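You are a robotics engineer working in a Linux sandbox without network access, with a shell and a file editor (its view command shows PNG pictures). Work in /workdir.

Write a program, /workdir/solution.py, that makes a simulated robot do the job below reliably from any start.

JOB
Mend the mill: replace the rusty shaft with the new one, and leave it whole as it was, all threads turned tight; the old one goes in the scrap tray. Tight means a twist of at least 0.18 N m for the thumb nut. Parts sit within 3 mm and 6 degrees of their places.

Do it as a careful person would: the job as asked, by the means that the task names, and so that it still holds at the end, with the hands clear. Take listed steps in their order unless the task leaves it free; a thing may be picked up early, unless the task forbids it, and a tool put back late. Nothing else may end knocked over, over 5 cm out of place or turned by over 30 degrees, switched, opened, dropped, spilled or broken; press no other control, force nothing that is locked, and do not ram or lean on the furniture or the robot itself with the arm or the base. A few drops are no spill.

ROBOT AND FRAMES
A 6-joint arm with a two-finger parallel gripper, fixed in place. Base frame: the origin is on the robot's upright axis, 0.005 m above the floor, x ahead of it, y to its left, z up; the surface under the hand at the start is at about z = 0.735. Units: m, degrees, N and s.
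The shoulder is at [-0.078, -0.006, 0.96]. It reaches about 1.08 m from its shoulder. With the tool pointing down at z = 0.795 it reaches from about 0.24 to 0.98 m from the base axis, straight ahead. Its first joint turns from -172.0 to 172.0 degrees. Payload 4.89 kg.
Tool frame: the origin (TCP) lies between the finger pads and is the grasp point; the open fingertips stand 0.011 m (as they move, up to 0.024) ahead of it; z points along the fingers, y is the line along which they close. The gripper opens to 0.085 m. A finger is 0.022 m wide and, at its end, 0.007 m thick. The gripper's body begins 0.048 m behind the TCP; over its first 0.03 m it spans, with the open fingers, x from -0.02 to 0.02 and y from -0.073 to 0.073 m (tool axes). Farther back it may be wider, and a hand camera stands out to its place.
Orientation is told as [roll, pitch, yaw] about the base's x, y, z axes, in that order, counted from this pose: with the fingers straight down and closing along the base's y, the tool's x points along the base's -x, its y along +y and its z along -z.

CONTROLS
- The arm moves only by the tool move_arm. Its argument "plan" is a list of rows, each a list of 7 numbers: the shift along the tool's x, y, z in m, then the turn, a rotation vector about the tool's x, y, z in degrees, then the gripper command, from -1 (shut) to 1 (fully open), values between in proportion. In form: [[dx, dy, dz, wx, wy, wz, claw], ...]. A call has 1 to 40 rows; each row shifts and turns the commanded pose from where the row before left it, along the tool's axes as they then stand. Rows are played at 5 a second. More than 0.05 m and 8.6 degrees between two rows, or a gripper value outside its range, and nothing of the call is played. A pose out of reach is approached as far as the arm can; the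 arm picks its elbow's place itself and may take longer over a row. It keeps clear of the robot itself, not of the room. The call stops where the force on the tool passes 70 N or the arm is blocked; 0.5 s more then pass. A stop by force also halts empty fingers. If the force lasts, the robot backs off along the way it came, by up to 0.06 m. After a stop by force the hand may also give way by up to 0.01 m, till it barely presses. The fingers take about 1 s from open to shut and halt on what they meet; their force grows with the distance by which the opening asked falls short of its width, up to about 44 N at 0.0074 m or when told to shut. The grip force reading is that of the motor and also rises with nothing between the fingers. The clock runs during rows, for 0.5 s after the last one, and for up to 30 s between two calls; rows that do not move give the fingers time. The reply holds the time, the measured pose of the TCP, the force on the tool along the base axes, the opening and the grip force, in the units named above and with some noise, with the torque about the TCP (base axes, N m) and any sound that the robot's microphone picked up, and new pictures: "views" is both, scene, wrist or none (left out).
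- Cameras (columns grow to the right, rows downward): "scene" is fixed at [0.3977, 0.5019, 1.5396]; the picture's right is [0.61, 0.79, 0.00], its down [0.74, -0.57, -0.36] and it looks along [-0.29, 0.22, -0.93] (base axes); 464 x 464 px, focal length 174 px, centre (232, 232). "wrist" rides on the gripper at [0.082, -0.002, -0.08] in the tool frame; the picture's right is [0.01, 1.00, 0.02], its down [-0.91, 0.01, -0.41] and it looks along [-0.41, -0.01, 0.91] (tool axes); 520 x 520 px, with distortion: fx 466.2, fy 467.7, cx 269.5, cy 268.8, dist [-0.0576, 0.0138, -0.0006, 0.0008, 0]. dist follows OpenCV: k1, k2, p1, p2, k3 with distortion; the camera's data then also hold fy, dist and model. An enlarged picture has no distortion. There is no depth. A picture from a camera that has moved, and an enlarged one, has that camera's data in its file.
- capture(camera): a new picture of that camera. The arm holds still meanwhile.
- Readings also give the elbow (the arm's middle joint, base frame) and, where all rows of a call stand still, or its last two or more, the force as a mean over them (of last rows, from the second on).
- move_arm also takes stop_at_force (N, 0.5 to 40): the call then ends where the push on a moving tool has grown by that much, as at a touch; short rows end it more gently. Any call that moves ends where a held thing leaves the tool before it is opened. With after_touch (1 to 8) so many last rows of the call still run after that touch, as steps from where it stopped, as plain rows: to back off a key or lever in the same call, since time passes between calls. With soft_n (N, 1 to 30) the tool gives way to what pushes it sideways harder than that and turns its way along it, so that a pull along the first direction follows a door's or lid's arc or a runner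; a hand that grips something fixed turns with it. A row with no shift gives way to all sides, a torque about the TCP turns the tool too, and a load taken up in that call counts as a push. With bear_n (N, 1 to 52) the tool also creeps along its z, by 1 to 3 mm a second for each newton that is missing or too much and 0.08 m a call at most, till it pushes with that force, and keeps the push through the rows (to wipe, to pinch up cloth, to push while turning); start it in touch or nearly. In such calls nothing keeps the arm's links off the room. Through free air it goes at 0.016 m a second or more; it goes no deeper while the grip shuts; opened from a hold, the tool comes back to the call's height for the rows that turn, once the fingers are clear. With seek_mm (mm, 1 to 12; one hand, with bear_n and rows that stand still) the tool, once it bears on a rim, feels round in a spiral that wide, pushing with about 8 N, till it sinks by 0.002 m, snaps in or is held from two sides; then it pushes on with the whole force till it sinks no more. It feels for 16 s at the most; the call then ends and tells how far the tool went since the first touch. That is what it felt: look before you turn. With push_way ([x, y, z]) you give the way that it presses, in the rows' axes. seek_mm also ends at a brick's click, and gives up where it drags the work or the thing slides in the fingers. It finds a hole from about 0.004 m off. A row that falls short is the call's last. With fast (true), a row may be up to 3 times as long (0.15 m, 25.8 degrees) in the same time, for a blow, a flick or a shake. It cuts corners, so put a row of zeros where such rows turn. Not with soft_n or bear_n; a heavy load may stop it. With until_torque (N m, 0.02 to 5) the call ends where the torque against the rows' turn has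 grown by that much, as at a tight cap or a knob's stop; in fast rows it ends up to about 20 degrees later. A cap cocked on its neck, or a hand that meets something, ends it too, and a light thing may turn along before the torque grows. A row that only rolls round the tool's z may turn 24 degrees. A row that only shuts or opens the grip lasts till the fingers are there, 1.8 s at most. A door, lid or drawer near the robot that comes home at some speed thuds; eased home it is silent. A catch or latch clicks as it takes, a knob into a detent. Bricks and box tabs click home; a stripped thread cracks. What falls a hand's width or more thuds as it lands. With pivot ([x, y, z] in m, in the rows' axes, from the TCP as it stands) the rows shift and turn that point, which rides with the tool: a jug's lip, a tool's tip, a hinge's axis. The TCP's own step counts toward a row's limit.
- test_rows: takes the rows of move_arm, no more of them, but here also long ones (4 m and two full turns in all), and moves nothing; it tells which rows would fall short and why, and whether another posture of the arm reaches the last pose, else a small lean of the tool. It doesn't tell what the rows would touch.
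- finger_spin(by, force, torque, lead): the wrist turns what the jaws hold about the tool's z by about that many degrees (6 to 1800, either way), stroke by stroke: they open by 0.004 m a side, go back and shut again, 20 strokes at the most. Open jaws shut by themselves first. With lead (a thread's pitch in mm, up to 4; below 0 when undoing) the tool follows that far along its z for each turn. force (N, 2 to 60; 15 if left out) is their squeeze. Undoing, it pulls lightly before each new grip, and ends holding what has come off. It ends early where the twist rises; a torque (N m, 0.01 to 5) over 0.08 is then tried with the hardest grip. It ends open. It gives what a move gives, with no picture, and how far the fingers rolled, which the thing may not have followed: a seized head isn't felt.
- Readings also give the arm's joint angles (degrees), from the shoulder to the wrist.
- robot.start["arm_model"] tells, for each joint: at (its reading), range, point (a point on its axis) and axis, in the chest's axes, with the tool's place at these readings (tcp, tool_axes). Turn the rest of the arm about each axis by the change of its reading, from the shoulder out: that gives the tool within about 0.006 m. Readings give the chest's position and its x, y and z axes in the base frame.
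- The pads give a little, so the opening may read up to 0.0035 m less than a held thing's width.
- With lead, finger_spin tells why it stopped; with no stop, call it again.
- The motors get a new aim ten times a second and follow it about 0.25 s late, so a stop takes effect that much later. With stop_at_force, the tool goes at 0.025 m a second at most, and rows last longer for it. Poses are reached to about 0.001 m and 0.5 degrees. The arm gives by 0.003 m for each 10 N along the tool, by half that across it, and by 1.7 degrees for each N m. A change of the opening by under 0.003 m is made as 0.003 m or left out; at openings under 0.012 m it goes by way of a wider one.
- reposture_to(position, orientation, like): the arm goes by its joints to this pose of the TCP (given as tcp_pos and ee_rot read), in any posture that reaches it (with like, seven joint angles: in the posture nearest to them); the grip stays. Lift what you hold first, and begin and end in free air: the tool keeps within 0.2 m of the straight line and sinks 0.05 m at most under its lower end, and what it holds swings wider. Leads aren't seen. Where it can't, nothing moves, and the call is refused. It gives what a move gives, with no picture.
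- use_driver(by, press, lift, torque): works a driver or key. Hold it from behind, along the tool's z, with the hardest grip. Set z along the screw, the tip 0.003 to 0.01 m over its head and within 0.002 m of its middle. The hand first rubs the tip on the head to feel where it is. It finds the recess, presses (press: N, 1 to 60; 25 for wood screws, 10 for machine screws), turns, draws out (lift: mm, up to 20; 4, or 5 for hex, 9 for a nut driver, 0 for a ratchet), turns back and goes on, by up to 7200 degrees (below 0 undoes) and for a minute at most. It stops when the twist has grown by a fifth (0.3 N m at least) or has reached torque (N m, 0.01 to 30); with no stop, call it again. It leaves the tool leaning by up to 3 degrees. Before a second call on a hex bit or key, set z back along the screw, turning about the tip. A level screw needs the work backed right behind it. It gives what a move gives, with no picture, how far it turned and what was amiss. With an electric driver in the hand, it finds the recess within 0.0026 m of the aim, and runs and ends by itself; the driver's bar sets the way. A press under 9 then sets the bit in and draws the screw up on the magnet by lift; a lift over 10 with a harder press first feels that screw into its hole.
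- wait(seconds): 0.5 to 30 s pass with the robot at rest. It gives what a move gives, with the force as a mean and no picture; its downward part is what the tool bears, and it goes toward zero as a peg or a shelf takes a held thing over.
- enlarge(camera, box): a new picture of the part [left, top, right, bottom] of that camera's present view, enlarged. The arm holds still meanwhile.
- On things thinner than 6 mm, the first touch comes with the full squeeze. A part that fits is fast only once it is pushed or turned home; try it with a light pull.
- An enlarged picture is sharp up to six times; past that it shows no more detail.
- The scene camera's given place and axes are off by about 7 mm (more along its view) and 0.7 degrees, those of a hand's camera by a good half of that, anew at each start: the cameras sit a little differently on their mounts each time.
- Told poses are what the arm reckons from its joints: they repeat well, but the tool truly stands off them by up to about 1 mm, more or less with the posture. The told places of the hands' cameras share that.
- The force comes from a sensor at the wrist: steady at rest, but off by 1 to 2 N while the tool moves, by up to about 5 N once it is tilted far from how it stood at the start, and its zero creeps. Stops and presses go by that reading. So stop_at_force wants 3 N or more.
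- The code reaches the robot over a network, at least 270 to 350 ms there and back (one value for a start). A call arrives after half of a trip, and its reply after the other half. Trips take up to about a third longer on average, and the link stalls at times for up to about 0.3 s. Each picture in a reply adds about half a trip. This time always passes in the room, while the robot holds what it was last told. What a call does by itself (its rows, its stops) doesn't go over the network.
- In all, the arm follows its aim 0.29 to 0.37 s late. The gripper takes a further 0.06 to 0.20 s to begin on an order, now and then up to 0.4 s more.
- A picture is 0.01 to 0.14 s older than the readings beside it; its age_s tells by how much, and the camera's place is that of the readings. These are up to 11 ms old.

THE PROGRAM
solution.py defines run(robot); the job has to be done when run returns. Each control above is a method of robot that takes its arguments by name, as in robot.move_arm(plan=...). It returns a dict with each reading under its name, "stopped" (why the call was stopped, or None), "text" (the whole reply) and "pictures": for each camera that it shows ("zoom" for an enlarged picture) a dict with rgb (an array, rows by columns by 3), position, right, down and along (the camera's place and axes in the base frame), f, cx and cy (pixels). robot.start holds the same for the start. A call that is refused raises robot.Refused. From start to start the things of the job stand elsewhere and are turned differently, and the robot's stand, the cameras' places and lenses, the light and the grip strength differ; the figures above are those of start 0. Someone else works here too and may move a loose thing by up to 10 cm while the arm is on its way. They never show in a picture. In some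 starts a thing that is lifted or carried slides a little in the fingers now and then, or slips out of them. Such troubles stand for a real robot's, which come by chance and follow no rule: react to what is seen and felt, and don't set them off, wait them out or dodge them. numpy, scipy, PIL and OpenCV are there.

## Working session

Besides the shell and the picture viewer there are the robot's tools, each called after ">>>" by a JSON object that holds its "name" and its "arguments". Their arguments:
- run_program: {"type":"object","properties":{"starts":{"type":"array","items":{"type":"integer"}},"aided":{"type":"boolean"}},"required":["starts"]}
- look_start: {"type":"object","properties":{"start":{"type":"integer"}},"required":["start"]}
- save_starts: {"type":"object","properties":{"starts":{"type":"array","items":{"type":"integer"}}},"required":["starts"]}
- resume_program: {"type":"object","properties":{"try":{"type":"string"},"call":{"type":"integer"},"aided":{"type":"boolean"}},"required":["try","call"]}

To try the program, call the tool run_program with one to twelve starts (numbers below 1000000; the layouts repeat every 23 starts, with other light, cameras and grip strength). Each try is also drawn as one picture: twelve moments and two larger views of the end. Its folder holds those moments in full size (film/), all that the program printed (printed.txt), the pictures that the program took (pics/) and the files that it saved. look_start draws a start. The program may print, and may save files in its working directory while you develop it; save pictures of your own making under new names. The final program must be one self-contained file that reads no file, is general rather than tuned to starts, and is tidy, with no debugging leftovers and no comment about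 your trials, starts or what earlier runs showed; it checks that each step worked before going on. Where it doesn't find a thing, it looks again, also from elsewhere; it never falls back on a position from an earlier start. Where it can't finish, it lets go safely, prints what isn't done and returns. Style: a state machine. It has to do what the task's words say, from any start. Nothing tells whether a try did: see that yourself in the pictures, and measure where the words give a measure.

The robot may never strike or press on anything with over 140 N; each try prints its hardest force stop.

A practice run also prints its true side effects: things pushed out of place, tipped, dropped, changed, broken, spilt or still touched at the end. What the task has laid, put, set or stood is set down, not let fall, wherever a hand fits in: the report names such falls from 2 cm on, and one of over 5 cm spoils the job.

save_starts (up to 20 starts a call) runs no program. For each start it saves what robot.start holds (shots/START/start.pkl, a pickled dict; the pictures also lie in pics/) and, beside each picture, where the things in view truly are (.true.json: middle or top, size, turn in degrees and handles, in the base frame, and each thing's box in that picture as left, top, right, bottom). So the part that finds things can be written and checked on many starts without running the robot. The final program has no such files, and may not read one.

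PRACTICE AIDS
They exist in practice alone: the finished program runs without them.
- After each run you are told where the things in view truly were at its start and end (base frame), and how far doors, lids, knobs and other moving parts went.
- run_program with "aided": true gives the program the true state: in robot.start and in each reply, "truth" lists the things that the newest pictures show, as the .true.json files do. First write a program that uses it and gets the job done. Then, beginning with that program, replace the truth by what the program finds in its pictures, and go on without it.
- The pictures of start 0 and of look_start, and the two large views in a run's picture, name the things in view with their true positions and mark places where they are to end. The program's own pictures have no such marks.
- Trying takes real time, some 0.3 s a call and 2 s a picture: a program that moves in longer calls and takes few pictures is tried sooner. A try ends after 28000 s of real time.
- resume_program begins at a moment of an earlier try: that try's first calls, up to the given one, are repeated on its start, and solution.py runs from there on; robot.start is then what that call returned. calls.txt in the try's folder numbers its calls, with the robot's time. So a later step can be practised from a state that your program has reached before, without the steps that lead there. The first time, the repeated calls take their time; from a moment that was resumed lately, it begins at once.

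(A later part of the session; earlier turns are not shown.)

```bash
cd /workdir && cat src/70_bench.py
```

```text
# ------------------------------------------------------------------------------------- bench

class Place(Enum):
    MILL = auto()      # in its seat
    TABLE = auto()     # upright on the table
    TRAY = auto()
    ASTRAY = auto()    # at rest in any other way
    HAND = auto()
    UNKNOWN = auto()


LOOSE = (Place.TABLE, Place.TRAY, Place.ASTRAY)
LEVEL = (0.003, 0.003, 0.0001, 0, 0, 4)    # how far a thing may be from a guess (m, degrees)
ANYHOW = (0.003, 0.003, 0.003, 6, 6, 4)


class Thing:
    """A loose thing, with where it was last seen and, for a part, its seat."""

    def __init__(self, name, kind, size, pose, place, seat=None):
        self.name, self.kind, self.size = name, kind, size
        self.pose, self.place, self.seat = pose, place, seat

    def body(self, pose=None):
        return self.kind.shape, scaled(self.pose if pose is None else pose, self.size)

    def skin(self, pose=None):
        shape, pose = self.body(pose)
        return apply(pose, shape.skin)

    def middle(self, pose=None):
        shape, pose = self.body(pose)
        return apply(pose, shape.middle)

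    def resting(self, rotation, spot):
        """The pose with this rotation whose middle is over the spot and whose underside is on it."""
        return at(rotation, spot - np.append(self.middle(rotation)[:2], self.skin(rotation)[:, 2].min()))

    def ways_to_lie(self, rest):
        """The rotations that the thing can have in one of its rests."""
        period = (self.kind.period or 360) if 20 < tilt(turn(*rest)) < 160 else self.kind.period
        step = 15 if self.kind.shape.radius < 45 else 6
        return [turn(z=yaw) @ turn(*rest) for yaw in range(0, max(period, 1), step)]

    def over_seat(self):
        off = inv(self.seat) @ self.pose
        return np.hypot(*off[:2, 3]) < 0.005 and tilt(off) < 12

    def misfit(self, pose):
        """How far a pose is off the seat, where 1 is the most that will do."""
        off = inv(self.seat) @ pose
        twist = abs(wrap(heading(off[:, 0]), self.kind.period)) if self.kind.period else 0
        return max(np.linalg.norm(off[:3, 3]) / 0.0024, max(tilt(off), twist) / 4.5)


def gap_to(points, bodies):
    """Each point's distance from the nearest body."""
    return np.min([np.ones(len(points))] + [
        shape.distance(apply(inv(pose), points)) * np.linalg.norm(pose[:3, 0])
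        for shape, pose in bodies], axis=0)


class Bench:
    """The mill and the things about it: where they are, and how the hand gets round them."""
    CELL = 0.005

    def __init__(self, arm, mill, size):
        self.arm, self.mill, self.size, self.table = arm, mill, size, mill[2, 3]
        seats = [mill @ at(seat, seat[:3, 3] * size) for _, _, seat in STACK]
        self.parts = [Thing(name, kind, size, seat, Place.MILL, seat)
                      for (name, kind, _), seat in zip(STACK, seats)]
        self.new_shaft = Thing("new shaft", NEW_SHAFT_KIND, size, mill, Place.UNKNOWN, seats[0])
        self.tray = Thing("scrap tray", Kind(TRAY), MM, mill, Place.UNKNOWN)
        self.block = Thing("wooden block", Kind(BLOCK, rests=[(90, 0, 0)], period=180), size,
                           mill, Place.UNKNOWN)
        self.things = [*self.parts, self.new_shaft, self.tray, self.block]

    def bodies(self, but=None, places=(Place.MILL, *LOOSE)):
        frame = [(FRAME, scaled(self.mill, self.size))] if Place.MILL in places else []
        return frame + [thing.body() for thing in self.things
                        if thing is not but and thing.place in places]

    def on_table(self, point):
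        return np.array([point[0], point[1], self.table])

    # getting about

    def can_go_down(self, tool):
        """Whether the arm can bring the hand straight down to a pose."""
        rise = max(0.03, self.table + 0.2 - tool[2, 3])
        return self.arm.reaches(tool) and self.arm.reaches(shift(z=rise) @ tool)

    def strain(self, tool, width, bodies):
        """How awkward and cramped a pose of the hand is; infinite where it can't be taken."""
        points = apply(tool, hand_points(width))
        if points[:, 2].min() < self.table or not self.can_go_down(tool):
            return np.inf
        room = gap_to(np.vstack([points + rise * UP for rise in (0, 0.02, 0.045)]), bodies).min()
        if room < 0.001:
            return np.inf
        return abs(self.arm.polar(tool)[2]) / 90 + 4 * max(0.0, 1 - room / 0.02) ** 2

    def ceiling(self):
        """The height above everything that stands on the table."""
        return max(apply(pose, shape.skin)[:, 2].max() for shape, pose in self.bodies()) + 0.018

    def travel(self, goal, load=np.zeros((0, 3)), jaws=None):
        """Queues the way up, across and down to a pose.

        load is what is held, as points in the tool frame; jaws is the opening to come down with.
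        """
        arm, ceiling = self.arm, self.ceiling()
        points = np.vstack([hand_points(0.02), load])
        poses = [arm.clear_of_body(shift(z=max(0.0, ceiling - apply(pose, points)[:, 2].min())) @ pose)
                 for pose in arm.arc(goal)]
        arm.line(poses[0], 0.03).pause(1)
        for pose in poses[1:]:
            arm.line(pose, 0.048)
        return (arm.pause(1) if jaws is None else arm.jaws(jaws)).line(goal, 0.03)

    def view(self, target, distance, swing=0.0, lean=0.0):
        """Looks at a point with the empty hand, from swing degrees off the arm's own direction."""
        arm = self.arm
        options = itertools.product(range(-48, 49, 12), (1, 0.6, 0))
        for extra, share in sorted(options, key=lambda option: abs(option[0]) - 45 * option[1]):
            pose = arm.viewpoint(target, distance, arm.bearing(target) + share * swing, lean + extra)
            low = apply(pose, hand_points(0.02))[:, 2].min()
            pose = shift(z=max(0.0, self.ceiling() - low)) @ pose
            if arm.reaches(pose):
                break
        return self.travel(pose, jaws=arm.OPEN).glance()

    # finding things

    def refine(self, thing, pose, views, spread=LEVEL, about=None, blur=(3, 2, 1.5, 1, 1)):
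        """The thing's pose fitted to the views; spread is along and round the axes of about."""
        about = shift(*thing.middle(pose)) if about is None else about
        start = inv(about) @ pose
        x, _ = fit(views, lambda x, _: [thing.body(about @ nudge(x) @ start)], spread,
                   self.bodies(thing), blur)
        return about @ nudge(x) @ start

    def belief(self, thing, pose, views):
        return odds(views, *thing.body(pose), self.bodies(thing))[0]

    def best_of(self, thing, poses, views, radius=0.016, spread=LEVEL, plane=np.eye(4)):
        """The poses near those given that suit the views best, with their odds, the best first."""
        shifted = best_shifts(views, thing.kind.shape, [thing.body(pose)[1] for pose in poses],
                              self.bodies(thing), radius, 4, plane)
        starts = [scaled(pose, 1 / thing.size) for pose in shifted]
        found = [self.refine(thing, pose, views, spread, at(plane, thing.middle(pose))) for pose in starts]
        return best_first((self.belief(thing, pose, views), pose) for pose in found)

    def matching_patches(self, thing, rest, views, radius):
        """Poses on the table at which the thing's footprint best covers something unknown."""
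        bodies, ways, matches = self.bodies(thing), thing.ways_to_lie(rest), []
        grid = level_grid(self.on_table(thing.middle()), radius, 0.004)
        height = min(0.018, 0.4 * np.ptp(thing.skin(turn(*rest))[:, 2]))
        level, _ = tint_map(views, unlike_table, grid + height * UP, bodies)
        level *= gap_to(grid.reshape(-1, 3) + 0.007 * UP, bodies).reshape(level.shape) > 0.002
        patch = level_grid(np.zeros(3), 0.088, 0.004)
        for way in ways:
            shape, pose = thing.body(thing.resting(way, 0.002 * UP))
            foot = shape.hides(apply(inv(pose), patch.reshape(-1, 3)), apply(inv(pose), 5 * UP))
            foot = ndimage.binary_fill_holes(foot.reshape(patch.shape[:2]))
            rim = ndimage.binary_dilation(foot, iterations=4) & ~ndimage.binary_dilation(foot)
            matches.append(cv2.filter2D(level, -1, foot / foot.sum() - 1.2 * rim / rim.sum()))
        matches = np.stack(matches, axis=2)
        best = matches.max(axis=2)
        peaks = (best == ndimage.maximum_filter(best, 9)) & (best > 0)
        peaks = best_first(zip(best[peaks], grid[peaks], matches[peaks]))[:25]
        return [thing.resting(ways[way], spot) for rank, (_, spot, match) in enumerate(peaks)
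                for way in np.argsort(-match)[:12 if rank < 6 else 2]]

    def search_table(self, thing, views, radius):
        """The thing's likeliest pose in each of its rests, on the table round its last place."""
        found, bodies = [], self.bodies(thing)
        for rest in [(0, 0, 0), *thing.kind.rests]:
            poses = self.matching_patches(thing, rest, views, radius)
            found += [(score, pose) for score, pose in self.best_of(thing, poses, views, 0.03)
                      if np.median(gap_to(thing.skin(pose), bodies)) > 0.004][:1]
            found and log("   search", thing.name, rest, round(found[-1][0]), found[-1][1][:3, 3])  #DEV
            if found and found[-1][0] > 150:
                break
        return best_first(found)

    def search_mill(self, part, views):
        """The part's likeliest poses over its seat and on the mill's plate."""
        over = [shift(z=z * self.size) @ part.seat for z in np.arange(0, part.kind.entry + 1, 1.5)]
        if part.kind is CRANK_KIND:
            over = [at(way, pose[:3, 3]) for pose in over[::3] for way in part.ways_to_lie((0, 0, 0))]
        spots = [apply(scaled(self.mill, self.size), (x, y, PLATE.high[2]))
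                 for x in (-60, -30, 0, 30, 60) for y in (-45, -15, 15, 45)]
        found = self.best_of(part, over, views, 0.004, ANYHOW)[:1]
        for rest in [(0, 0, 0), *part.kind.rests]:
            poses = [part.resting(way, spot) for spot in spots for way in part.ways_to_lie(rest)]
            found += self.best_of(part, poses, views, 0.016, ANYHOW)[:1]
        log("   on mill", part.name, [(round(score), pose[:3, 3].round(3).tolist(), round(tilt(pose))) for score, pose in found])  #DEV
        return found

    def find_tray(self, views, radius):
        """Fits the tray, whose size is not known, to the darkest patch; tells whether it is there."""
        tray, found = self.tray, []
        bodies = self.bodies(tray)
        centre = self.on_table(tray.middle()) + 0.017 * UP
        for spot in itertools.islice(blobs(views, dark, 0.12, centre, radius, bodies), 1):
            grid = level_grid(spot, 0.13, 0.004)
            level = ndimage.uniform_filter(tint_map(views, dark, grid, bodies)[0], 3)
            patches, _ = ndimage.label(ndimage.binary_opening(level > level.max() / 2, iterations=5))
            cells = grid[patches == patches[len(grid) // 2, len(grid) // 2]]
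            middle, sides, yaw = cv2.minAreaRect(cells[:, :2].astype(np.float32))
            start = shift(*middle, self.table) @ turn(z=yaw + 90 * (sides[1] > sides[0]))
            for stretch in itertools.product((-0.06, 0.06), (-0.08, 0.04), (-0.12, 0.02)):
                x, _ = fit(views, lambda x, _: [(TRAY, scaled(start @ nudge(x), MM * (1 + x[6:])))],
                           [0.01, 0.01, 0, 0, 0, 6, 0.06, 0.06, 0.08], bodies, (5, 4, 3, 2, 1.5),
                           np.append(np.zeros(6), stretch))
                pose, size = start @ nudge(x), MM * (1 + x[6:])
                found.append((odds(views, TRAY, scaled(pose, size), bodies)[0], pose, size))
        score, pose, size = max(found, key=lambda item: item[0], default=(0, None, None))
        log("   tray", round(score), None if pose is None else (pose[:3, 3], heading(pose[:, 0]), size * 1000))  #DEV
        if score > 30:
            tray.pose, tray.size, tray.place = pose, size, Place.TABLE
        return score > 30

    def follow_tray(self, views):
        """Finds the tray again, near where it was; tells whether it is there."""
        tray = self.tray
        poses = [tray.pose @ shift(*offset) @ turn(z=yaw) for yaw in range(-12, 13, 4)
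                 for offset in level_grid(np.zeros(3), 0.1, 0.05).reshape(-1, 3)]
        score, pose = self.best_of(tray, poses, views, 0.027)[0]
        log("   tray still there", round(score), (pose - tray.pose)[:3, 3] * 1000); show(views, [tray.body(pose)], "tray")  #DEV
        if score > 15:
            tray.pose = pose
        return score > 15

    def search_views(self, centre):
        """Yields growing lists of views of the table: of a spot, and then of all around it."""
        centre, views = self.on_table(centre), []
        around = turn(z=self.arm.bearing(centre))
        for offset, swings in (((0, 0), (-40, 40)), ((-0.16, 0), (0,)), ((0, -0.2), (0, 60)),
                               ((0, 0.2), (0, -60)), ((0.16, 0), (-70, 70)), ((-0.16, -0.25), (0,)),
                               ((-0.16, 0.25), (0,))):
            target = centre + apply(around, [*offset, 0.02])
            views = views + [self.view(target, 0.42, swing) for swing in swings]
            yield views

    def look_closely(self, thing, pose):
        """Two near views of a thing, from sides where nothing hides it."""
        arm, middle, bodies = self.arm, thing.middle(pose), self.bodies(thing)

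        def shown(swing):
            eye = (arm.viewpoint(middle, 0.3, arm.bearing(middle) + swing, 10) @ arm.first.told)[:3, 3]
            points = thing.skin(pose)[::5]
            return np.mean(~np.any([shape.hides(apply(inv(place), points), apply(inv(place), eye))
                                    for shape, place in bodies], axis=0)) - abs(swing) / 400

        return [self.view(middle, 0.3, max((side * swing for swing in (30, 55, 80)), key=shown), 10)
                for side in (-1, 1)]

    def confirm(self, thing, pose, views=None):
        """Looks closely at a pose; if the thing is there, notes how it lies."""
        views, middle = views or self.look_closely(thing, pose), thing.middle(pose)
        spot = np.append(middle[:2], thing.skin(pose)[:, 2].min())
        score, pose = self.best_of(thing, [pose], views, 0.01)[0]
        if thing.place is not Place.TABLE:
            others = [thing.resting(way, spot) for rest in [(0, 0, 0), *thing.kind.rests]
                      for way in thing.ways_to_lie(rest)]
            for poses, spread in ((others, LEVEL), ([pose], ANYHOW), (others, ANYHOW)):
                better, other = self.best_of(thing, poses, views, 0.01, spread)[0]
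                if better > score + 8 + 0.15 * abs(score):
                    score, pose = better, other
        log("   confirm", thing.name, round(score), pose[:3, 3], round(tilt(pose))); truth(_JOB[0], thing, pose); show(views, [thing.body(pose)], "confirm", self.bodies(thing))  #DEV
        if score < 30:
            return False
        standing = tilt(pose) < 5 and pose[2, 3] < self.table + 0.002
        thing.pose, thing.place = pose, Place.TABLE if standing else Place.ASTRAY
        return True

    def hunt(self, thing):
        """Searches for a thing, farther and farther from its last place."""
        thing.place, tried = Place.UNKNOWN, []
        near_mill = thing.seat is not None and apart(thing.pose, self.mill) < 0.3
        for views in self.search_views(thing.middle()):
            radius = min(0.45, 0.08 + 0.06 * len(views))
            if thing is self.tray:
                if self.find_tray(views, radius + 0.2):
                    return True
                continue
            found = self.search_table(thing, views, radius)
            if near_mill and len(views) == 2:
                close = [self.view(self.mill[:3, 3] + 0.11 * UP, 0.27, swing, 5) for swing in (80, 0, -80)]
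                found += self.search_mill(thing, close)
            for score, pose in best_first(found):
                if score > 15 and all(np.linalg.norm(thing.middle(pose) - old) > 0.012 for old in tried):
                    tried.append(thing.middle(pose))
                    if self.confirm(thing, pose):
                        return True
        return False

    def sits_right(self, part, views):
        """Whether the views show a part in its seat."""
        heights = np.arange(0, part.kind.catch + 1, 1.5) * self.size
        spread = (0.0005, 0.0005, 0.002, 2, 2, 3)
        home = self.refine(part, part.seat, views, spread)
        score, pose = self.best_of(part, [shift(z=z) @ part.seat for z in heights], views, 0.002, spread)[0]
        if score < self.belief(part, home, views) + 10:
            score, pose = self.belief(part, home, views), home
        log("   sits", part.name, round(score), round(part.misfit(pose), 2), (inv(part.seat) @ pose)[:3, 3] * 1000, rotvec(inv(part.seat) @ pose)); truth(_JOB[0], part, part.seat)  #DEV
        return score > 10 and part.misfit(pose) < 1

    def in_tray(self, thing):
        skin = apply(inv(self.tray.body()[1]), thing.skin())
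        return np.all(np.abs(skin[:, :2]) < TRAY.high[:2]) and skin[:, 2].max() < 50

    def bare(self, views, bodies, unseen):
        """A grid on the table round the mill, and each point's distance from what isn't bare table.

        unseen tells whether places that none of the views shows count as taken.
        """
        grid = level_grid(self.mill[:3, 3], 0.36, self.CELL)
        level, count = tint_map(views, unlike_table, grid + 0.008 * UP, bodies)
        taken = (ndimage.gaussian_filter(level, 1.2) > 0.55) | (unseen & (count == 0))
        return grid, self.CELL * ndimage.distance_transform_edt(np.pad(~taken, 1))[1:-1, 1:-1]
```

```bash
cd /workdir && sed -n 1,360p src/80_job.py
```

```text
# --------------------------------------------------------------------------------------- job

TABLE_GUESS = 0.735   # the table's rough height (m)
PITCH = 0.88          # the studs' thread (mm)
THREAD = 0.005        # how far over its seat a nut takes the thread (m)
STROKE = 330.0        # how far the wrist turns a nut in one grip (degrees)
SNUG = 0.11           # the twist at which a nut has met the bar (N m)
TIGHT = 0.28          # the twist that the nuts are done up to (N m)


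class State(Enum):
    FIND_MILL = auto()
    SURVEY = auto()
    CHOOSE = auto()
    LOCATE = auto()
    GRASP = auto()
    UNSCREW = auto()
    LIFT = auto()
    PARK = auto()
    SCRAP = auto()
    SEAT = auto()
    SCREW = auto()
    TIGHTEN = auto()
    INSPECT = auto()
    RECOVER = auto()
    GIVE_UP = auto()
    WITHDRAW = auto()
    DONE = auto()


class Hopeless(Exception):
    """The job can't be finished."""


class Job:
    """The state machine. Each state is the method of its name and returns the next state."""

    def __init__(self, robot):
        self.robot, self.arm = robot, Arm(robot)
        self.bench = None
        self.views = []           # of the table, before anything was moved
        self.part = None          # the part being worked on
        self.goal = None          # the state that takes it where it is to go
        self.hold = None          # the grasp on it
        self.grip = None          # its pose in the tool frame while it is held
        self.target = None        # where it enters the mill
        self.threaded = set()     # the nuts that are on their threads
        self.tight = False        # whether they have been done up
        self.buried = False       # whether a stray part has to be uncovered
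        self.shunned = []         # poses of the hand at which it met something
        self.tries = Counter()

    def run(self):
        state = State.FIND_MILL
        state = restore(self, state)  #DEV
        while state is not State.DONE:
            log(state.name, self.part.name if self.part else "", "t", self.arm.reply["time_s"], "call", self.robot.calls); checkpoint(self, state)  #DEV
            try:
                state = getattr(self, state.name.lower())()
            except (Trouble, Hopeless, self.robot.Refused) as trouble:
                print(f"{state.name.lower()}: {trouble}")
                log("!! TROUBLE", repr(trouble))  #DEV
                if state in (State.GIVE_UP, State.WITHDRAW):
                    state = State.WITHDRAW if state is State.GIVE_UP else State.DONE
                elif isinstance(trouble, Hopeless) or not self.bench:
                    state = State.GIVE_UP
                else:
                    state = State.RECOVER

    def attempt(self, what, limit):
        self.tries[what] += 1
        if self.tries[what] > limit:
            raise Hopeless(f"could not {what}")

    # finding the mill and what lies about it

    def find_mill(self):
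        """Sweeps the camera over the table, and faces each green patch that may be the mill."""
        arm = self.arm
        first = arm.polar(arm.pose)[0]
        for bearing in sorted(range(-100, 101, 25), key=lambda angle: abs(angle - first)):
            spots = self.green_spots(self.sweep_to(bearing, 8))
            if spots:
                distance = np.hypot(*(spots[0] - arm.shoulder)[:2])
                lean = np.degrees(np.arctan2(distance - 0.47, 0.4)) - 24
                guess = self.spot_mill(self.sweep_to(np.clip(arm.bearing(spots[0]), -100, 100), lean))
                if guess is not None and self.measure_mill(guess):
                    self.threaded = set(self.nuts())
                    return State.SURVEY
        raise Hopeless("the mill is nowhere to be seen")

    def sweep_to(self, bearing, lean):
        above_base = shift(*self.arm.shoulder[:2], TABLE_GUESS + 0.4)
        return self.swing_to(above_base @ turn(z=bearing) @ shift(0.55) @ down(0, lean))

    def swing_to(self, pose):
        for step in self.arm.arc(pose)[1:]:
            self.arm.line(self.arm.clear_of_body(step), 0.048)
        self.views.append(self.arm.jaws(self.arm.OPEN).glance())
        return self.views[-1]

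    def green_spots(self, view):
        centre = np.append(self.arm.shoulder[:2], TABLE_GUESS + 0.074)
        return list(itertools.islice(blobs([view], green, 0.13, centre, 1.05, [], surround=2), 3))

    def spot_mill(self, view):
        """The mill's rough pose, found by its green plate, or None."""
        poses = [scaled(shift(*spot[:2], TABLE_GUESS) @ turn(z=yaw), MM)
                 for spot in self.green_spots(view) for yaw in range(0, 180, 5)]
        found = []
        for pose, flip in itertools.product(best_shifts([view], FRAME, poses, [], 0.045, 5), (0, 180)):
            start = scaled(pose, 1 / MM) @ turn(z=flip)
            x, _ = fit([view], lambda x, _: whole_mill(scaled(start @ nudge(x), MM * (1 + x[6]))),
                       [0.01, 0.01, 0.005, 0, 0, 4, 0.04], blur=(8, 6, 4, 3, 2, 2))
            bodies = whole_mill(scaled(start @ nudge(x), MM * (1 + x[6])))
            found.append((sum(odds([view], *body, bodies)[0] for body in bodies), start @ nudge(x)))
        score, pose = max(found, key=lambda item: item[0], default=(0, None))
        log("   mill odds", round(score))  #DEV
        return pose if score > 100 else None

    def measure_mill(self, guess):
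        """Fits the mill's pose and size and the camera's mount to views from several sides."""
        arm, heart = self.arm, guess[:3, 3] + 0.12 * UP
        bearing = arm.bearing(heart)
        for distance, swing, lean in ((0.26, -75, 0), (0.27, 0, 35), (0.24, 0, 0), (0.26, 75, 0)):
            self.swing_to(shift(z=0.02 * (lean > 0)) @ arm.viewpoint(heart, distance, bearing + swing, lean))
        for side in (0.12, -0.16):
            target = guess[:3, 3] + apply(turn(z=bearing), [-0.1, side, 0])
            self.swing_to(arm.viewpoint(target, 0.5, arm.bearing(target), 0))

        def model(x, view):
            view.remount(nudge(x[7:]))
            return whole_mill(scaled(guess @ nudge(x), MM * (1 + x[6])))

        views, found = self.views[-7:], []
        spread = np.array([0.02, 0.02, 0.02, 0, 0, 3, 0.04, 0.005, 0.004, 0.008, 0.6, 0.6, 0.6])
        ray = (heart - views[0].eye) @ guess[:3, :3]
        for height in (-0.012, 0.004, 0.02):
            x = np.append(ray * height / ray[2], np.zeros(10))
            x, _ = fit(views, model, np.append(spread[:6], spread[6:] / 5), blur=(16, 12, 9, 7), start=x)
            found.append(fit(views, model, spread, blur=(6, 5, 4, 3, 2, 1.5, 1), start=x))
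        x, support = fit(views, lambda x, view: model(x, view) + view.hand(), spread,
                         blur=(1.5, 1, 1), start=max(found, key=lambda item: item[1])[0])
        log("   mill", round(support, 2), (guess @ nudge(x))[:3, 3], heading((guess @ nudge(x))[:, 0]), "k", x[6], "mount", x[7:10] * 1000, x[10:], "moved", x[:3] * 1000)  #DEV
        if support < 0.53:
            return False
        arm.mount = nudge(x[7:])
        for view in self.views:
            view.remount(arm.mount)
        self.bench = Bench(arm, guess @ nudge(x), MM * (1 + x[6]))
        return True

    def survey(self):
        bench = self.bench
        if not (bench.find_tray(self.views, 0.6) or bench.hunt(bench.tray)):
            raise Hopeless("the scrap tray is nowhere to be seen")
        for thing in (bench.new_shaft, bench.block):
            for score, pose in bench.search_table(thing, self.views, 0.4)[:1]:
                if score > 150:
                    thing.pose, thing.place = pose, Place.TABLE
        if bench.new_shaft.place is Place.UNKNOWN and not bench.hunt(bench.new_shaft):
            raise Hopeless("the new shaft is nowhere to be seen")
        return State.CHOOSE

    # the order of work

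    def nuts(self):
        return [part for part in self.bench.parts if part.kind is NUT_KIND]

    def stack(self):
        """The parts of the mended mill, from the bottom up."""
        return [self.bench.new_shaft, *self.bench.parts[1:]]

    def strays(self):
        return [part for part in self.bench.parts if part.place in (Place.ASTRAY, Place.UNKNOWN)]

    def choose(self):
        """Picks the next part and where it goes. Parts over a stray one come off first."""
        rusty = self.bench.parts[0]
        seated = [part for part in [rusty, *self.stack()] if part.place is Place.MILL]
        missing = [part for part in self.stack() if part.place is not Place.MILL]
        if self.buried:
            self.buried = False
            self.part, self.goal = seated[-1], State.PARK
        elif self.strays():
            self.part = self.strays()[-1]
            its_turn = rusty.place is Place.TRAY and self.part is missing[0]
            self.goal = State.SEAT if its_turn else State.PARK
        elif rusty.place is not Place.TRAY:
            self.part, self.goal = seated[-1] if rusty in seated else rusty, State.PARK
        elif len(self.threaded) == 2 and not self.tight:
            return State.TIGHTEN
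        elif missing:
            self.part, self.goal = missing[0], State.SEAT
        else:
            return State.INSPECT
        if self.part is rusty:
            self.goal = State.SCRAP
        return State.LOCATE

    def dig_out(self, complaint):
        """A part that can't be seen or reached may lie under others in the mill."""
        if self.bench.parts[1].place is not Place.MILL or apart(self.part.pose, self.bench.mill) > 0.2:
            raise Hopeless(complaint)
        print(complaint)
        self.buried = True
        return State.CHOOSE

    def locate(self):
        """With the hand still empty, looks at where the part is to go and at the part."""
        bench, part = self.bench, self.part
        self.attempt(f"pick up the {part.name}", 10)
        if self.goal is State.SCRAP and not bench.hunt(bench.tray):
            raise Hopeless("the scrap tray is nowhere to be seen")
        if part.place is not Place.MILL:
            if not (part.place in LOOSE and bench.confirm(part, part.pose) or bench.hunt(part)):
                return self.dig_out(f"the {part.name} is nowhere to be seen")
            if self.goal is State.SCRAP and bench.in_tray(part):
                part.place = Place.TRAY
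            elif part.misfit(part.pose) < 1 and part.kind is not NUT_KIND:
                part.place = Place.MILL
            if part.place is {State.PARK: Place.TABLE, State.SCRAP: Place.TRAY, State.SEAT: Place.MILL}[self.goal]:
                return State.CHOOSE
        if self.goal is State.SEAT:
            self.target = self.way_in(part)
        return State.GRASP

    def way_in(self, part):
        """The part's seat, moved over to the shaft's square end if the part is threaded on that."""
        bench, shaft = self.bench, self.bench.new_shaft
        if part.kind not in (BAR_KIND, COLLAR_KIND, CRANK_KIND):
            return part.seat
        end = Thing("square end", Kind(SQUARE_END), shaft.size, shaft.seat, Place.MILL)
        views, bodies = [], bench.bodies(shaft)
        for swing in (-35, 35):
            bench.view(end.middle(), 0.17, swing, 5)
            views.append(self.arm.zoom(end.middle(), 0.04))
        poses = [end.body(shaft.seat @ turn(z=yaw))[1] for yaw in range(-45, 45, 5)]
        start = scaled(best_shifts(views, SQUARE_END, poses, bodies, 0.0036, 1)[0], 1 / end.size)
        x, support = fit(views, lambda x, _: [end.body(start @ nudge(x))],
                         [0.001, 0.001, 0.0005, 0, 0, 4], bodies, (3, 2, 2, 1.5))
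        off = inv(shaft.seat) @ start @ nudge(x)
        log("   square", round(support, 2), off[:3, 3] * 1000, heading(off[:, 0])); truth(self, shaft, start @ nudge(x)); show(views, [end.body(start @ nudge(x))], "square")  #DEV
        if support < 0.35:
            raise Trouble("the shaft's end is not where it should be")
        twist = wrap(heading(off[:, 0]), 90) if part.kind is CRANK_KIND else 0
        return at(bench.mill, part.seat[:3, 3]) @ shift(*off[:2, 3]) @ turn(z=twist)

    # taking a part

    def plan_grasp(self, part):
        """The easiest grasp on a part: its cost, the hold, and the part's pose as the hold has it.

        A round part can be taken from any side, but is kept the way round it was where that is easy.
        """
        bench, kind, options = self.bench, part.kind, []
        loose = bench.bodies(part, LOOSE)
        bodies = loose if part.over_seat() else bench.bodies(part)
        spins = [0] if kind.period else range(0, 360, 15)
        pose = part.pose
        if not kind.period and part.over_seat():
            pose, spins = pose @ turn(z=-heading((inv(part.seat) @ pose)[:, 0])), [0]
        elif not kind.period and 5 < tilt(pose) < 175:
            pose = pose @ turn(z=heading(pose[2, :2]))
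        holds = kind.grasps if part.over_seat() else kind.grasps + kind.righting
        for rank, hold in enumerate(holds):
            tool, gap = hold.tool(part.size), hold.gap * MM
            cost = 0.4 * rank + 5 * (hold not in kind.grasps)
            if self.goal is State.SEAT and hold in kind.grasps:
                cost += bench.strain(self.target @ tool, gap, loose)
            for spin in spins:
                taken = pose @ turn(z=spin)
                turned = spin != 0 and part is not bench.new_shaft
                hand = taken @ tool
                failed = sum(apart(hand, bad) < 0.015 and np.linalg.norm(rotvec(inv(hand) @ bad)) < angle
                             for bad in self.shunned for angle in (8, 40))
                extra = bench.strain(hand, gap, bodies) + 1.5 * turned + 10 * abs(hand[2, 1]) + 2 * failed
                options.append((cost + extra, hold, taken))
        return min(options, key=lambda option: option[0])

    def grasp(self):
        arm, bench, part = self.arm, self.bench, self.part
        cost, self.hold, pose = self.plan_grasp(part)
        tool, gap = self.hold.tool(part.size), self.hold.gap * MM
        log("   plan", round(cost, 2), tuple(self.hold), "rel yaw", round(self.arm.polar(pose @ tool)[2]))  #DEV
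        if np.isinf(cost):
            return self.dig_out(f"the hand can't get at the {part.name}")
        tips = apply(pose @ tool, hand_points(gap)[:6])[:, 2].min()
        hover = max(0.045, part.skin()[:, 2].max() + 0.02 - tips)
        view = bench.travel(shift(z=hover) @ pose @ tool, jaws=gap).look()
        score, seen = bench.best_of(part, [pose], [view], 0.002 if part.over_seat() else 0.006)[0]
        log("   seen", round(score), round(bench.belief(part, pose, [view])), (seen - pose)[:3, 3] * 1000, rotvec(inv(pose) @ seen)); truth(self, part, seen); show([view], [part.body(seen)], "seen", bench.bodies(part))  #DEV
        if part.place is Place.TABLE and (score < 5 or score > bench.belief(part, pose, [view]) + 40):
            return State.LOCATE
        part.pose = seen if part.place is Place.MILL and part.kind.period and score > 15 else pose
        arm.line(shift(z=hover - 0.012) @ part.pose @ tool).pause().play()
        arm.trim()
        goal = (part.pose @ tool)[2, 3]
        if arm.lower(goal, 5.0, 0.004) and arm.pose[2, 3] > goal + 0.002:
            self.shunned.append(part.pose @ tool)
            raise Trouble(f"the fingers met something on their way to the {part.name}")
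        return State.UNSCREW if part in self.threaded else State.LIFT

    def lift(self):
        arm, bench, part = self.arm, self.bench, self.part
        view = arm.jaws(0).look()
        if abs(arm.width - self.hold.width * part.size) > min(0.004, 0.6 * self.hold.width * MM):
            raise Trouble(f"the fingers missed the {part.name}")
        pads = at(turn(z=heading(arm.pose[:, 1]) - 90), arm.pose[:3, 3])
        seen = bench.refine(part, part.pose, [view], (0.00015, 0.001, 0.00015, 0, 0, 2), pads,
                            (5, 3, 2, 1.5, 1))
        log("   gripped", arm.width, (seen - part.pose)[:3, 3] @ pads[:3, :3] * 1000); truth(self, part, seen)  #DEV
        self.grip = inv(arm.pose) @ seen
        clear = part.seat[2, 3] + part.kind.entry * part.size + 0.006 - seen[2, 3]
        height = max(0.012, clear * part.over_seat())
        part.place, arm.held_width = Place.HAND, arm.width
        if arm.rise(height, 0.005).play(stop_at_force=15):
            raise Trouble(f"the {part.name} is stuck")
        self.see_grip()
        return self.goal if self.hold in part.kind.grasps or self.goal is State.SCRAP else State.PARK

    def see_grip(self):
        """Plays the queued rows, and sees whether the part has slid in the fingers."""
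        arm, bench, part = self.arm, self.bench, self.part
        view = arm.look()
        held = arm.pose @ self.grip
        pads = arm.pose @ shift(z=finger_reach(arm.width) - 0.008) @ turn(x=90)
        poses = [pads @ turn(z=angle) @ inv(pads) @ held for angle in range(-15, 16, 3)]
        score, seen = bench.best_of(part, poses, [view], 0.011, (0.002, 0.002, 0.0005, 1, 1, 4), pads)[0]
        near = bench.refine(part, held, [view], (0.0001, 0.0001, 0.0001, 0.2, 0.2, 0.2), pads, (2, 1.5))
        gain = score - max(bench.belief(part, pose, [view]) for pose in (held, near))
        moved = np.linalg.norm(view.project(part.skin(seen)) - view.project(part.skin(held)), axis=1)
        log("   grip", round(score), "gain", round(gain), "px", round(np.median(moved), 1), (inv(arm.pose) @ seen - self.grip)[:3, 3] * 1000, rotvec(inv(arm.pose) @ seen @ inv(self.grip)), "w", arm.width, "SLID" * bool(gain > 12 and np.median(moved) > 3))  #DEV
        if gain > 12 and np.median(moved) > 3:
            self.grip = inv(arm.pose) @ seen
        part.pose = arm.pose @ self.grip
        truth(self, part, part.pose); show([view], [part.body()], "grip", bench.bodies(part))  #DEV
        view.held = [part.body()]
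        return view

    def carry(self, pose):
        """Queues the way that takes the held part to a pose."""
        self.bench.travel(pose @ inv(self.grip), self.part.skin(self.grip))

    def steer(self, pose, step=0.02):
        """Queues a straight move of the held part to a pose."""
        return self.arm.line(pose @ inv(self.grip), step)

    def over(self, pose):
        """The pose raised till the held part is above everything."""
        return shift(z=self.bench.ceiling() - self.part.skin(pose)[:, 2].min()) @ pose

    def release(self, place):
        """Lets go, draws the hand up, and takes a picture."""
        arm, part = self.arm, self.part
        part.pose, part.place, arm.held_width = arm.pose @ self.grip, place, None
        return arm.jaws(self.hold.gap * MM).pause().rise(0.02, 0.01).rise(0.025).look()

    # putting a part down
```

```bash
cd /workdir && sed -n 360,680p src/80_job.py; cat dev/devtools.py; cat dev/sum.sh; cat dev/ed.py
```

```text
    def set_down(self, pose, place):
        """Sets the held part down at a pose, feeling for what it is to rest on."""
        arm, part = self.arm, self.part
        self.carry(shift(z=0.05) @ pose)
        self.see_grip()
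        goal = (pose @ inv(self.grip))[2, 3]
        touched = (self.steer(shift(z=0.009) @ pose, 0.005).play(stop_at_force=6)
                   or arm.lower(goal - 0.012))
        log("   set down at", round((arm.pose[2, 3] - goal) * 1000, 1), touched)  #DEV
        if not touched or arm.pose[2, 3] > goal + 0.007:
            self.shunned.append(pose @ inv(self.grip))
            raise Trouble(f"the {part.name} does not come to rest where it should")
        self.release(place)

    def parking(self, part, views):
        """Yields poses for the held part on bare table, upright if the hold allows it.

        They begin before the mill, on the side where the part belongs.
        """
        arm, bench, hold = self.arm, self.bench, self.hold
        bodies, centre = bench.bodies(part), bench.mill[:3, 3]
        grid, room = bench.bare(self.views, whole_mill(scaled(bench.mill, bench.size)), True)
        for view in views:
            room = np.minimum(room, bench.bare([view], bodies, False)[1])
        front = 2 * part.seat[:3, 3] - centre - apply(turn(z=arm.bearing(centre)), [0.14, 0, 0])
        spots = grid[::3, ::3][room[::3, ::3] > 0.04]
        yaw = arm.bearing(front) + 30 if hold in part.kind.righting else heading(arm.pose[:, 1]) - 90
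        tip = np.sign(hold.lean) * part.kind.rests[0][1] if abs(hold.lean) > 50 else 0
        for margin, spot in itertools.product(
                (0.04, 0.02), spots[np.argsort(np.linalg.norm((spots - front)[:, :2], axis=1))]):
            pose = part.resting(turn(z=yaw) @ turn(y=tip) @ turn(z=-hold.yaw), spot)
            skin, tool = part.skin(pose), pose @ inv(self.grip)
            cells = np.round((skin - grid[0, 0])[:, :2] / bench.CELL).astype(int).clip(0, len(room) - 1)
            if (room[cells[:, 0], cells[:, 1]].min() > 0.75 * margin and gap_to(skin, bodies).min() > margin
                    and bench.can_go_down(tool) and all(apart(tool, bad) > 0.05 for bad in self.shunned)
                    and gap_to(apply(tool, hand_points(hold.gap * MM)), bodies).min() > 0.6 * margin):
                yield pose

    def park(self):
        """Carries the part over a bare spot, sees that it is still bare, and sets the part down."""
        part, views, last = self.part, [], None
        for _ in range(4):
            pose = next(self.parking(part, views), last)
            if pose is None:
                raise Hopeless(f"there is no room to put the {part.name} down")
            log("   spot", pose[:3, 3])  #DEV
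            if last is not None and apart(pose, last) < 0.04:
                break
            self.carry(self.over(pose))
            views, last = views + [self.see_grip()], pose
        self.set_down(pose, Place.TABLE if tilt(pose) < 5 else Place.ASTRAY)
        return State.CHOOSE

    def bed_in_tray(self):
        """How the held shaft can best be laid in the tray."""
        bench, shaft, tray = self.bench, self.part, self.bench.tray
        options = []
        for askew, end, side in itertools.product((0, 12, -12), (0, 180), (1, -1)):
            lying = turn(y=side * shaft.kind.rests[0][1]) @ turn(z=-self.hold.yaw)
            pose = shaft.resting(turn(z=heading(tray.pose[:, 0]) + askew + end) @ lying,
                                 tray.pose[:3, 3] + 0.003 * UP)
            tool = shift(z=0.008) @ pose @ inv(self.grip)
            options.append((bench.strain(tool, self.hold.gap * MM, bench.bodies(tray)) + abs(askew) / 30, pose))
        cost, pose = min(options, key=lambda option: option[0])
        if np.isinf(cost):
            raise Hopeless("the hand can't get at the scrap tray")
        return pose

    def scrap(self):
        """Looks at the tray past the held shaft, and lays the shaft in it."""
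        bench, views = self.bench, []
        self.attempt("lay the rusty shaft in the tray", 6)
        for side in (0.07, -0.07):
            self.carry(shift(*side * bench.tray.pose[:3, 1]) @ self.over(self.bed_in_tray()))
            views.append(self.see_grip())
            if bench.follow_tray(views):
                break
        else:
            return State.PARK
        self.set_down(self.bed_in_tray(), Place.ASTRAY)
        self.check_scrap()
        return State.CHOOSE

    def check_scrap(self):
        """Looks whether the rusty shaft lies in the tray."""
        bench, shaft = self.bench, self.bench.parts[0]
        shaft.place = Place.ASTRAY
        views = bench.look_closely(shaft, shaft.pose)
        if bench.follow_tray(views) and bench.confirm(shaft, shaft.pose, views) and bench.in_tray(shaft):
            shaft.place = Place.TRAY
        return shaft.place is Place.TRAY

    def push_to(self, pose, slack):
        """Feels the held part down to a pose, seeking its hole where it catches."""
        arm = self.arm
        goal = (pose @ inv(self.grip))[2, 3]
        for reach in (3, 3, 5, None):
            if not arm.lower(goal - 0.003) or arm.pose[2, 3] < goal + slack:
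                log("   down", round((arm.pose[2, 3] - goal) * 1000, 1))  #DEV
                return True
            log("   CAUGHT", round((arm.pose[2, 3] - goal) * 1000, 1))  #DEV
            if reach is None or self.part.kind is HOPPER_KIND:
                return False
            arm.pause(3).play(bear_n=6, seek_mm=reach)
            log("   seek", arm.reply.get("the tool went since the first touch"), arm.reply["time_s"])  #DEV
            arm.aim = arm.pose
            arm.rise(0.002).pause(1).play()
            arm.aim = arm.pose

    def seat(self):
        arm, bench, part, target = self.arm, self.bench, self.part, self.target
        self.attempt(f"seat the {part.name}", 9)
        entry, slack = part.kind.entry * part.size, min(0.006, part.kind.catch * part.size / 2)
        self.carry(self.over(target))
        if self.over(target)[2, 3] > target[2, 3] + entry + 0.045:
            self.see_grip()
            self.steer(self.over(target)).pause(1)
        self.steer(shift(z=entry + 0.012) @ target, 0.015)
        self.see_grip()
        self.steer(shift(z=entry + 0.005) @ target).pause().play()
        arm.trim()
        if part.kind is BAR_KIND:
            seated = self.push_to(shift(z=entry - 0.007) @ target, 0.002)
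            if seated:
                self.steer(shift(z=entry - 0.01) @ part.seat).pause().play()
                seated = self.push_to(part.seat, slack)
        else:
            seated = self.push_to(shift(z=THREAD * (part.kind is NUT_KIND)) @ target, slack)
        if not seated:
            arm.rise(entry, 0.005).play()
            return State.SEAT if self.tries[f"seat the {part.name}"] % 3 else State.PARK
        if part.kind is NUT_KIND:
            return State.SCREW
        if part.kind is CRANK_KIND:
            self.steer(at(bench.mill, (arm.pose @ self.grip)[:3, 3])).pause().play()
        view = self.release(Place.ASTRAY)
        if bench.sits_right(part, [view]) or bench.sits_right(part, bench.look_closely(part, part.seat)):
            part.pose, part.place = part.seat, Place.MILL
        return State.CHOOSE

    # the nuts

    def nut_tool(self, nut, height):
        """The tool's pose for turning a nut that stands at a height over its seat."""
        return shift(z=height) @ nut.seat @ NUT_KIND.grasps[0].tool(nut.size)

    def regrip_nut(self, wrist):
        """Opens, rolls the wrist to an angle and shuts on the nut again."""
        arm, hold = self.arm, NUT_KIND.grasps[0]
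        arm.jaws(hold.gap * MM).roll(wrist - arm.wrist).pause().jaws(0).play()
        if abs(arm.width - hold.width * self.bench.size) > 0.003:
            raise Trouble("there is no nut between the fingers")

    def turn_nut(self, angle, **stop):
        """Turns the nut by one stroke of the wrist; tells whether its twist stopped that."""
        self.regrip_nut(-angle / 2)
        return self.arm.roll(angle, PITCH * MM * angle / 360).play(**stop)

    def on_thread(self):
        """Pulls lightly on the gripped nut; tells whether its thread holds it."""
        arm = self.arm
        arm.pause(3).play()
        z, force = arm.pose[2, 3], arm.reply["mean force"][2]
        arm.rise(0.004, 0.002).pause(4).play()
        risen, pull = arm.pose[2, 3] - z, force - arm.reply["mean force"][2]
        log("   pull", round(risen * 1000, 1), round(pull, 1), force, "err", round((z - arm.aim[2, 3] + .004) * 1000, 1))  #DEV
        arm.rise(-0.004).play()
        return pull > 3 and risen < 0.003

    def unscrew(self):
        arm, nut = self.arm, self.part
        self.tight = False
        for stroke in range(12):
            self.turn_nut(-STROKE)
            if stroke >= 3 and not self.on_thread():
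                self.threaded.discard(nut)
                nut.pose = shift(z=THREAD) @ nut.seat
                arm.jaws(self.hold.gap * MM).line(at(arm.aim, self.nut_tool(nut, THREAD)[:3, 3]))
                self.regrip_nut(0)
                nut.pose = at(arm.pose @ inv(self.hold.tool(nut.size)), nut.pose[:3, 3])
                return State.LIFT
        raise Trouble(f"the {nut.name} does not come off")

    def screw(self):
        """Starts the nut on its thread and runs it down to a little short of the bar."""
        arm, nut = self.arm, self.part
        nut.pose, nut.place, arm.held_width = shift(z=THREAD) @ nut.seat, Place.ASTRAY, None
        arm.jaws(self.hold.gap * MM).line(self.nut_tool(nut, THREAD)).pause().play()
        arm.trim()
        self.regrip_nut(-75)
        arm.roll(150, 0.001).play()
        for _ in range(5):
            stopped = self.turn_nut(STROKE, until_torque=SNUG)
            log("   run", stopped, arm.reply["torque"], arm.reply["wrist_force"], arm.pose[2, 3])  #DEV
            if stopped:
                break
        if not self.on_thread():
            raise Trouble(f"the {nut.name} has not taken its thread")
        self.threaded.add(nut)
        nut.pose, nut.place = nut.seat, Place.MILL
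        self.leave_nut()
        return State.CHOOSE

    def nut_gap(self, nut):
        """How far a nut is seen to stand over its seat."""
        bench, middle = self.bench, nut.middle(nut.seat)
        bench.view(middle, 0.2, 0, 30)
        view = self.arm.zoom(middle, 0.05)
        seen = bench.refine(nut, shift(z=0.001) @ nut.seat, [view], (1e-4, 1e-4, 0.002, 0, 0, 0),
                            blur=(5, 3, 2, 1.5))
        log("   gap", nut.name, round((seen[2, 3] - nut.seat[2, 3]) * 1000, 2)); truth(self, nut, seen); show([view], [nut.body(seen)], "gap")  #DEV
        return seen[2, 3] - nut.seat[2, 3]

    def to_nut(self, nut):
        arm, tool = self.arm, self.nut_tool(nut, 0.0005)
        self.bench.travel(shift(z=0.015) @ tool, jaws=NUT_KIND.grasps[0].gap * MM).pause().play()
        arm.trim()
        if arm.lower(tool[2, 3], 5.0, 0.004) and arm.pose[2, 3] > tool[2, 3] + 0.002:
            raise Trouble(f"the fingers met something on their way to the {nut.name}")

    def leave_nut(self):
        self.arm.jaws(NUT_KIND.grasps[0].gap * MM).pause(1).rise(0.02).roll(-self.arm.wrist).play()

    def tighten(self):
        """Brings the nuts down in turn, so that the bar stays level, until neither gives."""
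        arm, nuts = self.arm, self.nuts()
        self.attempt("tighten the nuts", 4)
        lead = (self.nut_gap(nuts[0]) - self.nut_gap(nuts[1])) / (PITCH * MM) * 360
        angle, firm, snug = min(abs(lead) + 70, STROKE), 0, False
        for nut in (nuts if lead > 0 else nuts[::-1]) * 12:
            self.to_nut(nut)
            if snug:
                reached, rolled = arm.spin(100, PITCH, TIGHT)
                log("   spin", nut.name, reached, rolled, arm.reply["time_s"])  #DEV
                firm = firm + 1 if reached else 0
            else:
                snug = self.turn_nut(angle, until_torque=SNUG)
                log("   snug", nut.name, snug, round(arm.wrist + angle / 2), arm.reply["torque"], arm.reply["wrist_force"])  #DEV
                angle = 140
            self.leave_nut()
            if firm == 4:
                self.tight = True
                return State.CHOOSE
        raise Trouble("the nuts do not come tight")

    # ending

    def inspect(self):
        """Looks the mill and the tray over once more."""
        bench, crank = self.bench, self.bench.parts[-1]
        self.attempt("get everything to stay in its place", 3)
        views = [bench.view(bench.mill[:3, 3] + 0.13 * UP, 0.25, swing, 20) for swing in (-45, 0, 45)]
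        askew = [part for part in bench.parts[2:] if not bench.sits_right(part, views)]
        if askew == [crank]:
            crank.place = Place.ASTRAY
            return State.CHOOSE
        if not self.check_scrap():
            return State.CHOOSE
        for part in askew:
            print(f"Not done: the {part.name} does not look to be in its place.")
        if not askew:
            print("The mill is mended and the rusty shaft lies in the scrap tray.")
        return State.WITHDRAW

    def recover(self):
        """Backs off. A part still held is put down; a lost one will be looked for."""
        arm, part = self.arm, self.part
        self.attempt("get over its troubles", 25)
        arm.halt()
        if arm.held_width:
            arm.rise(0.03, 0.005).play(stop_at_force=25)
            return State.SCRAP if self.goal is State.SCRAP else State.PARK
        if part and part.place is Place.HAND:
            part.pose, part.place = between(part.pose, arm.pose @ self.grip, 0.7), Place.UNKNOWN
            fallen(self)  #DEV
        elif arm.claw == -1:
            arm.jaws(arm.width + 0.008).pause(1)
        arm.rise(0.04, 0.01).play()
        return State.CHOOSE

    def give_up(self):
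        """Sets down what is held, and says what is left undone."""
        bench, self.arm.rows = self.bench, []
        undone = ["the mill was not found"] if not bench else [
            f"the {part.name} is not in the mill" for part in self.stack() if part.place is not Place.MILL]
        if bench and bench.parts[0].place is not Place.TRAY:
            undone.append("the rusty shaft is not in the scrap tray")
        if bench and not self.tight:
            undone.append("the nuts have not been tightened")
        print("Not done: " + "; ".join(undone or ["the last check"]) + ".")
        if self.arm.held_width:
            self.park()
        return State.WITHDRAW

    def withdraw(self):
        arm = self.arm
        arm.halt()
        if arm.held_width:
            arm.lower(self.bench.table)
            self.release(Place.ASTRAY)
        elif arm.claw == -1:
            arm.jaws(arm.width + 0.008)
        arm.rise(max(0.0, TABLE_GUESS + 0.33 - arm.aim[2, 3]), 0.02).pause().play()
        return State.DONE


def run(robot):
    robot = Spy(robot)  #DEV
    Job(robot).run()
import pickle, os, time, copy, traceback
np.set_printoptions(precision=2, suppress=True, linewidth=200, formatter={'float_kind': lambda v: ('%.4f' if 0 < abs(v) < 1.3 and _FINE[0] else '%.1f') % v})
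_FINE = [False]
_log = [None]
def log(*a):
    if _log[0] is None: _log[0] = open('log.txt', 'w')
    out = []
    for x in a:
        _FINE[0] = isinstance(x, (np.ndarray, tuple)) and len(x) == 3 and (isinstance(x, tuple) or (0.7 < x[2] < 1.3 and 0.3 < np.hypot(x[0], x[1]) < 1.1))
        out.append('%.4g' % x if isinstance(x, float) else str(x))
    _log[0].write(' '.join(out) + '\n'); _log[0].flush()
class Spy:
    def __init__(s, r):
        s.r = r; s.start = r.start; s.Refused = r.Refused; s.calls = 0; s.truth = None; _SPY[0] = s
        s.out = open('replies.pkl', 'wb')
        if RESUME:
            old = load_replies(RESUME[0]); s.start = old[0]; s.calls = RESUME[1]
            for i in range(s.calls + 1): s.keep(i, old[i].get('_call'), old[i])
        else: s.keep(0, None, r.start)
    def keep(s, i, call, r):
        pics = {k: dict(p, rgb=cv2.imencode('.png', p['rgb'], [cv2.IMWRITE_PNG_COMPRESSION, 1])[1]) for k, p in (r.get('pictures') or {}).items()}
        pickle.dump(dict(r, pictures=pics, _call=call), s.out); s.out.flush()
    def __getattr__(s, n):
        def f(**k):
            r = getattr(s.r, n)(**k); s.calls += 1; s.keep(s.calls, (n, k), r)
            if r.get('pictures'): s.truth = r.get('truth')
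            for key in r:
                if 'sound' in key or 'heard' in key: log('   SOUND', key, r[key], 't', r.get('time_s'))
            return r
        return f
_SPY = [None]
def truth(job, part, pose):
    T = job.robot.truth
    if not T: return
    key = {'left nut': 'nut', 'right nut': 'nut'}.get(part.name, part.name)
    sk = part.skin(pose); c = part.middle(pose)
    T = sorted([t for t in T if key in t['name'] and 'centre' in t], key=lambda t: np.linalg.norm(c - t['centre']))
    if not T: log('      T none'); return
    t = T[0]; d = (np.array(t['centre']) - c) * 1000
    log('      T', t['name'], 'true-est(mill axes)', np.round(job.bench.mill[:3, :3].T @ d, 1).tolist(), 'yaw', t['yaw'], round(heading(pose[:, 0]), 1), 'tilt', t['tilt'], round(tilt(pose), 1), t['foot_top_z'])
def show(views, bodies, tag, others=()):
    os.makedirs('ov', exist_ok=True)
    for i, view in enumerate(views):
        k = 2; im = cv2.resize(view.rgb, None, fx=k, fy=k, interpolation=cv2.INTER_CUBIC); allp = []
        im = cv2.LUT(im, (255 * (np.arange(256) / 255.) ** .75).astype(np.uint8))
        for sh, po in bodies:
            _, px, n = view.outline(sh, po, list(bodies) + list(others)); allp.append(px)
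            for p in px: cv2.circle(im, tuple(int(round(v)) for v in ((p + .5) * k - .5) * 8), 14, (0, 255, 255), -1, cv2.LINE_AA, 3)
        if sum(map(len, allp)):
            p = np.vstack(allp) * k; c = (p.min(0) + p.max(0)) / 2; h = min(im.shape[0] / 2, (p.max(0) - p.min(0)).max() / 2 + 70); c = c.clip(h, im.shape[0] - h)
            im = im[int(c[1] - h):int(c[1] + h), int(c[0] - h):int(c[0] + h)]
        cv2.imwrite('ov/%03d_%s%d.jpg' % (_SPY[0].calls, tag, i), im[::-1, ::-1, ::-1])
def load_replies(run):
    out = []
    with open('/workdir/runs/%s/replies.pkl' % run, 'rb') as f:
        while True:
            try: r = pickle.load(f)
            except EOFError: return out
            for p in r['pictures'].values(): p['rgb'] = cv2.imdecode(p['rgb'], 1)
            out.append(r)
def _mkview(png, d):
    v = View.__new__(View); v.held = []; v.__dict__.update(d); v.rgb = cv2.imdecode(png, 1)
    v.tone = np.log(cv2.GaussianBlur(v.rgb.astype(np.float32), (0, 0), 0.7) + 20); return v
_PNG = {}
class _P(pickle.Pickler):
    def persistent_id(s, o):
        if isinstance(o, Spy): return 'robot'
        if isinstance(o, Enum): return type(o).__name__ + '.' + o.name
        if isinstance(o, (type, Kind, Shape)) or o is _mkview:
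            for k, v in globals().items():
                if v is o and getattr(o, '__module__', __name__) == Job.__module__: return k
    def reducer_override(s, o):
        if isinstance(o, View):
            if id(o) not in _PNG: _PNG[id(o)] = (o, cv2.imencode('.png', o.rgb)[1])
            return _mkview, (_PNG[id(o)][1], {k: v for k, v in o.__dict__.items() if k != "held" and np.size(v) < 1000})
        return NotImplemented
class _U(pickle.Unpickler):
    def persistent_load(s, k): return _SPY[0] if k == 'robot' else eval(k)
def checkpoint(job, state):
    if job.arm.rows or state.name in ('CHOOSE',): return
    os.makedirs('ck', exist_ok=True); name = 'ck/%03d.pkl' % job.robot.calls
    if os.path.exists(name): return
    keep = job.arm.reply; job.arm.reply = dict(keep, pictures={})
    try: _P(open(name, 'wb')).dump((state, job.__dict__))
    except Exception as e: log('checkpoint failed', repr(e))
    job.arm.reply = keep
def load_checkpoint(run, call): return _U(open('/workdir/runs/%s/ck/%03d.pkl' % (run, call), 'rb')).load()
_JOB = [None]
def restore(job, state):
    _JOB[0] = job
    if not RESUME: return state
    state, d = load_checkpoint(*RESUME); fresh = job.arm.__dict__; job.__dict__.update(d)
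    for k, v in fresh.items(): job.arm.__dict__.setdefault(k, v)
    return state
RESUME = None
cv2.setNumThreads(1)
def fallen(job):
    r = job.robot.capture(camera='scene'); p = job.part; key = {'left nut': 'nut', 'right nut': 'nut'}.get(p.name, p.name)
    for t in r.get('truth') or []:
        if key in t['name'] and 'centre' in t: log('   FALLEN', t['name'], 'mill frame', np.round(apply(inv(job.bench.mill), t['centre']) * 1000).tolist(), 'tilt', t['tilt'], 'tool', np.round(apply(inv(job.bench.mill), job.arm.pose[:3, 3]) * 1000).tolist())
#!/bin/sh
# sum.sh RUNPREFIX: notable log lines
for d in /workdir/runs/$1*; do echo "== $(basename $d)"; awk '/^[A-Z]/{st=$0} /TROUBLE|CAUGHT|SLID|FALLEN|SOUND|stop:|search/{ if (st!=last) {print "  [" st "]"; last=st}; print }' $d/log.txt | grep -v 'wooden block' | sed '1,2d' | cut -c1-${2:-150}; done
def sub(f,*pairs):
    import glob
    f=glob.glob(f'/workdir/src/{f}*')[0] if not f.startswith('/') else f
    s=open(f).read()
    for a,b in zip(pairs[::2],pairs[1::2]):
        assert s.count(a)==1,(s.count(a),a)
        s=s.replace(a,b)
    open(f,'w').write(s)
def method(f,name,text):
    """replace def name (with its body) by text"""
    import glob,re
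    f=glob.glob(f'/workdir/src/{f}*')[0]; L=open(f).read().split('\n')
    idx=[i for i,l in enumerate(L) if re.match(r'\s*def '+name+r'\(',l)]; assert len(idx)==1,(name,idx)
    i=idx[0]; ind=len(L[i])-len(L[i].lstrip()); j=i+1
    while j<len(L) and (not L[j].strip() or len(L[j])-len(L[j].lstrip())>ind): j+=1
    while not L[j-1].strip(): j-=1
    if text: L[i:j]=text.strip('\n').split('\n')
    else: del L[i:j+1+(ind==0)]
    open(f,'w').write('\n'.join(L))
```

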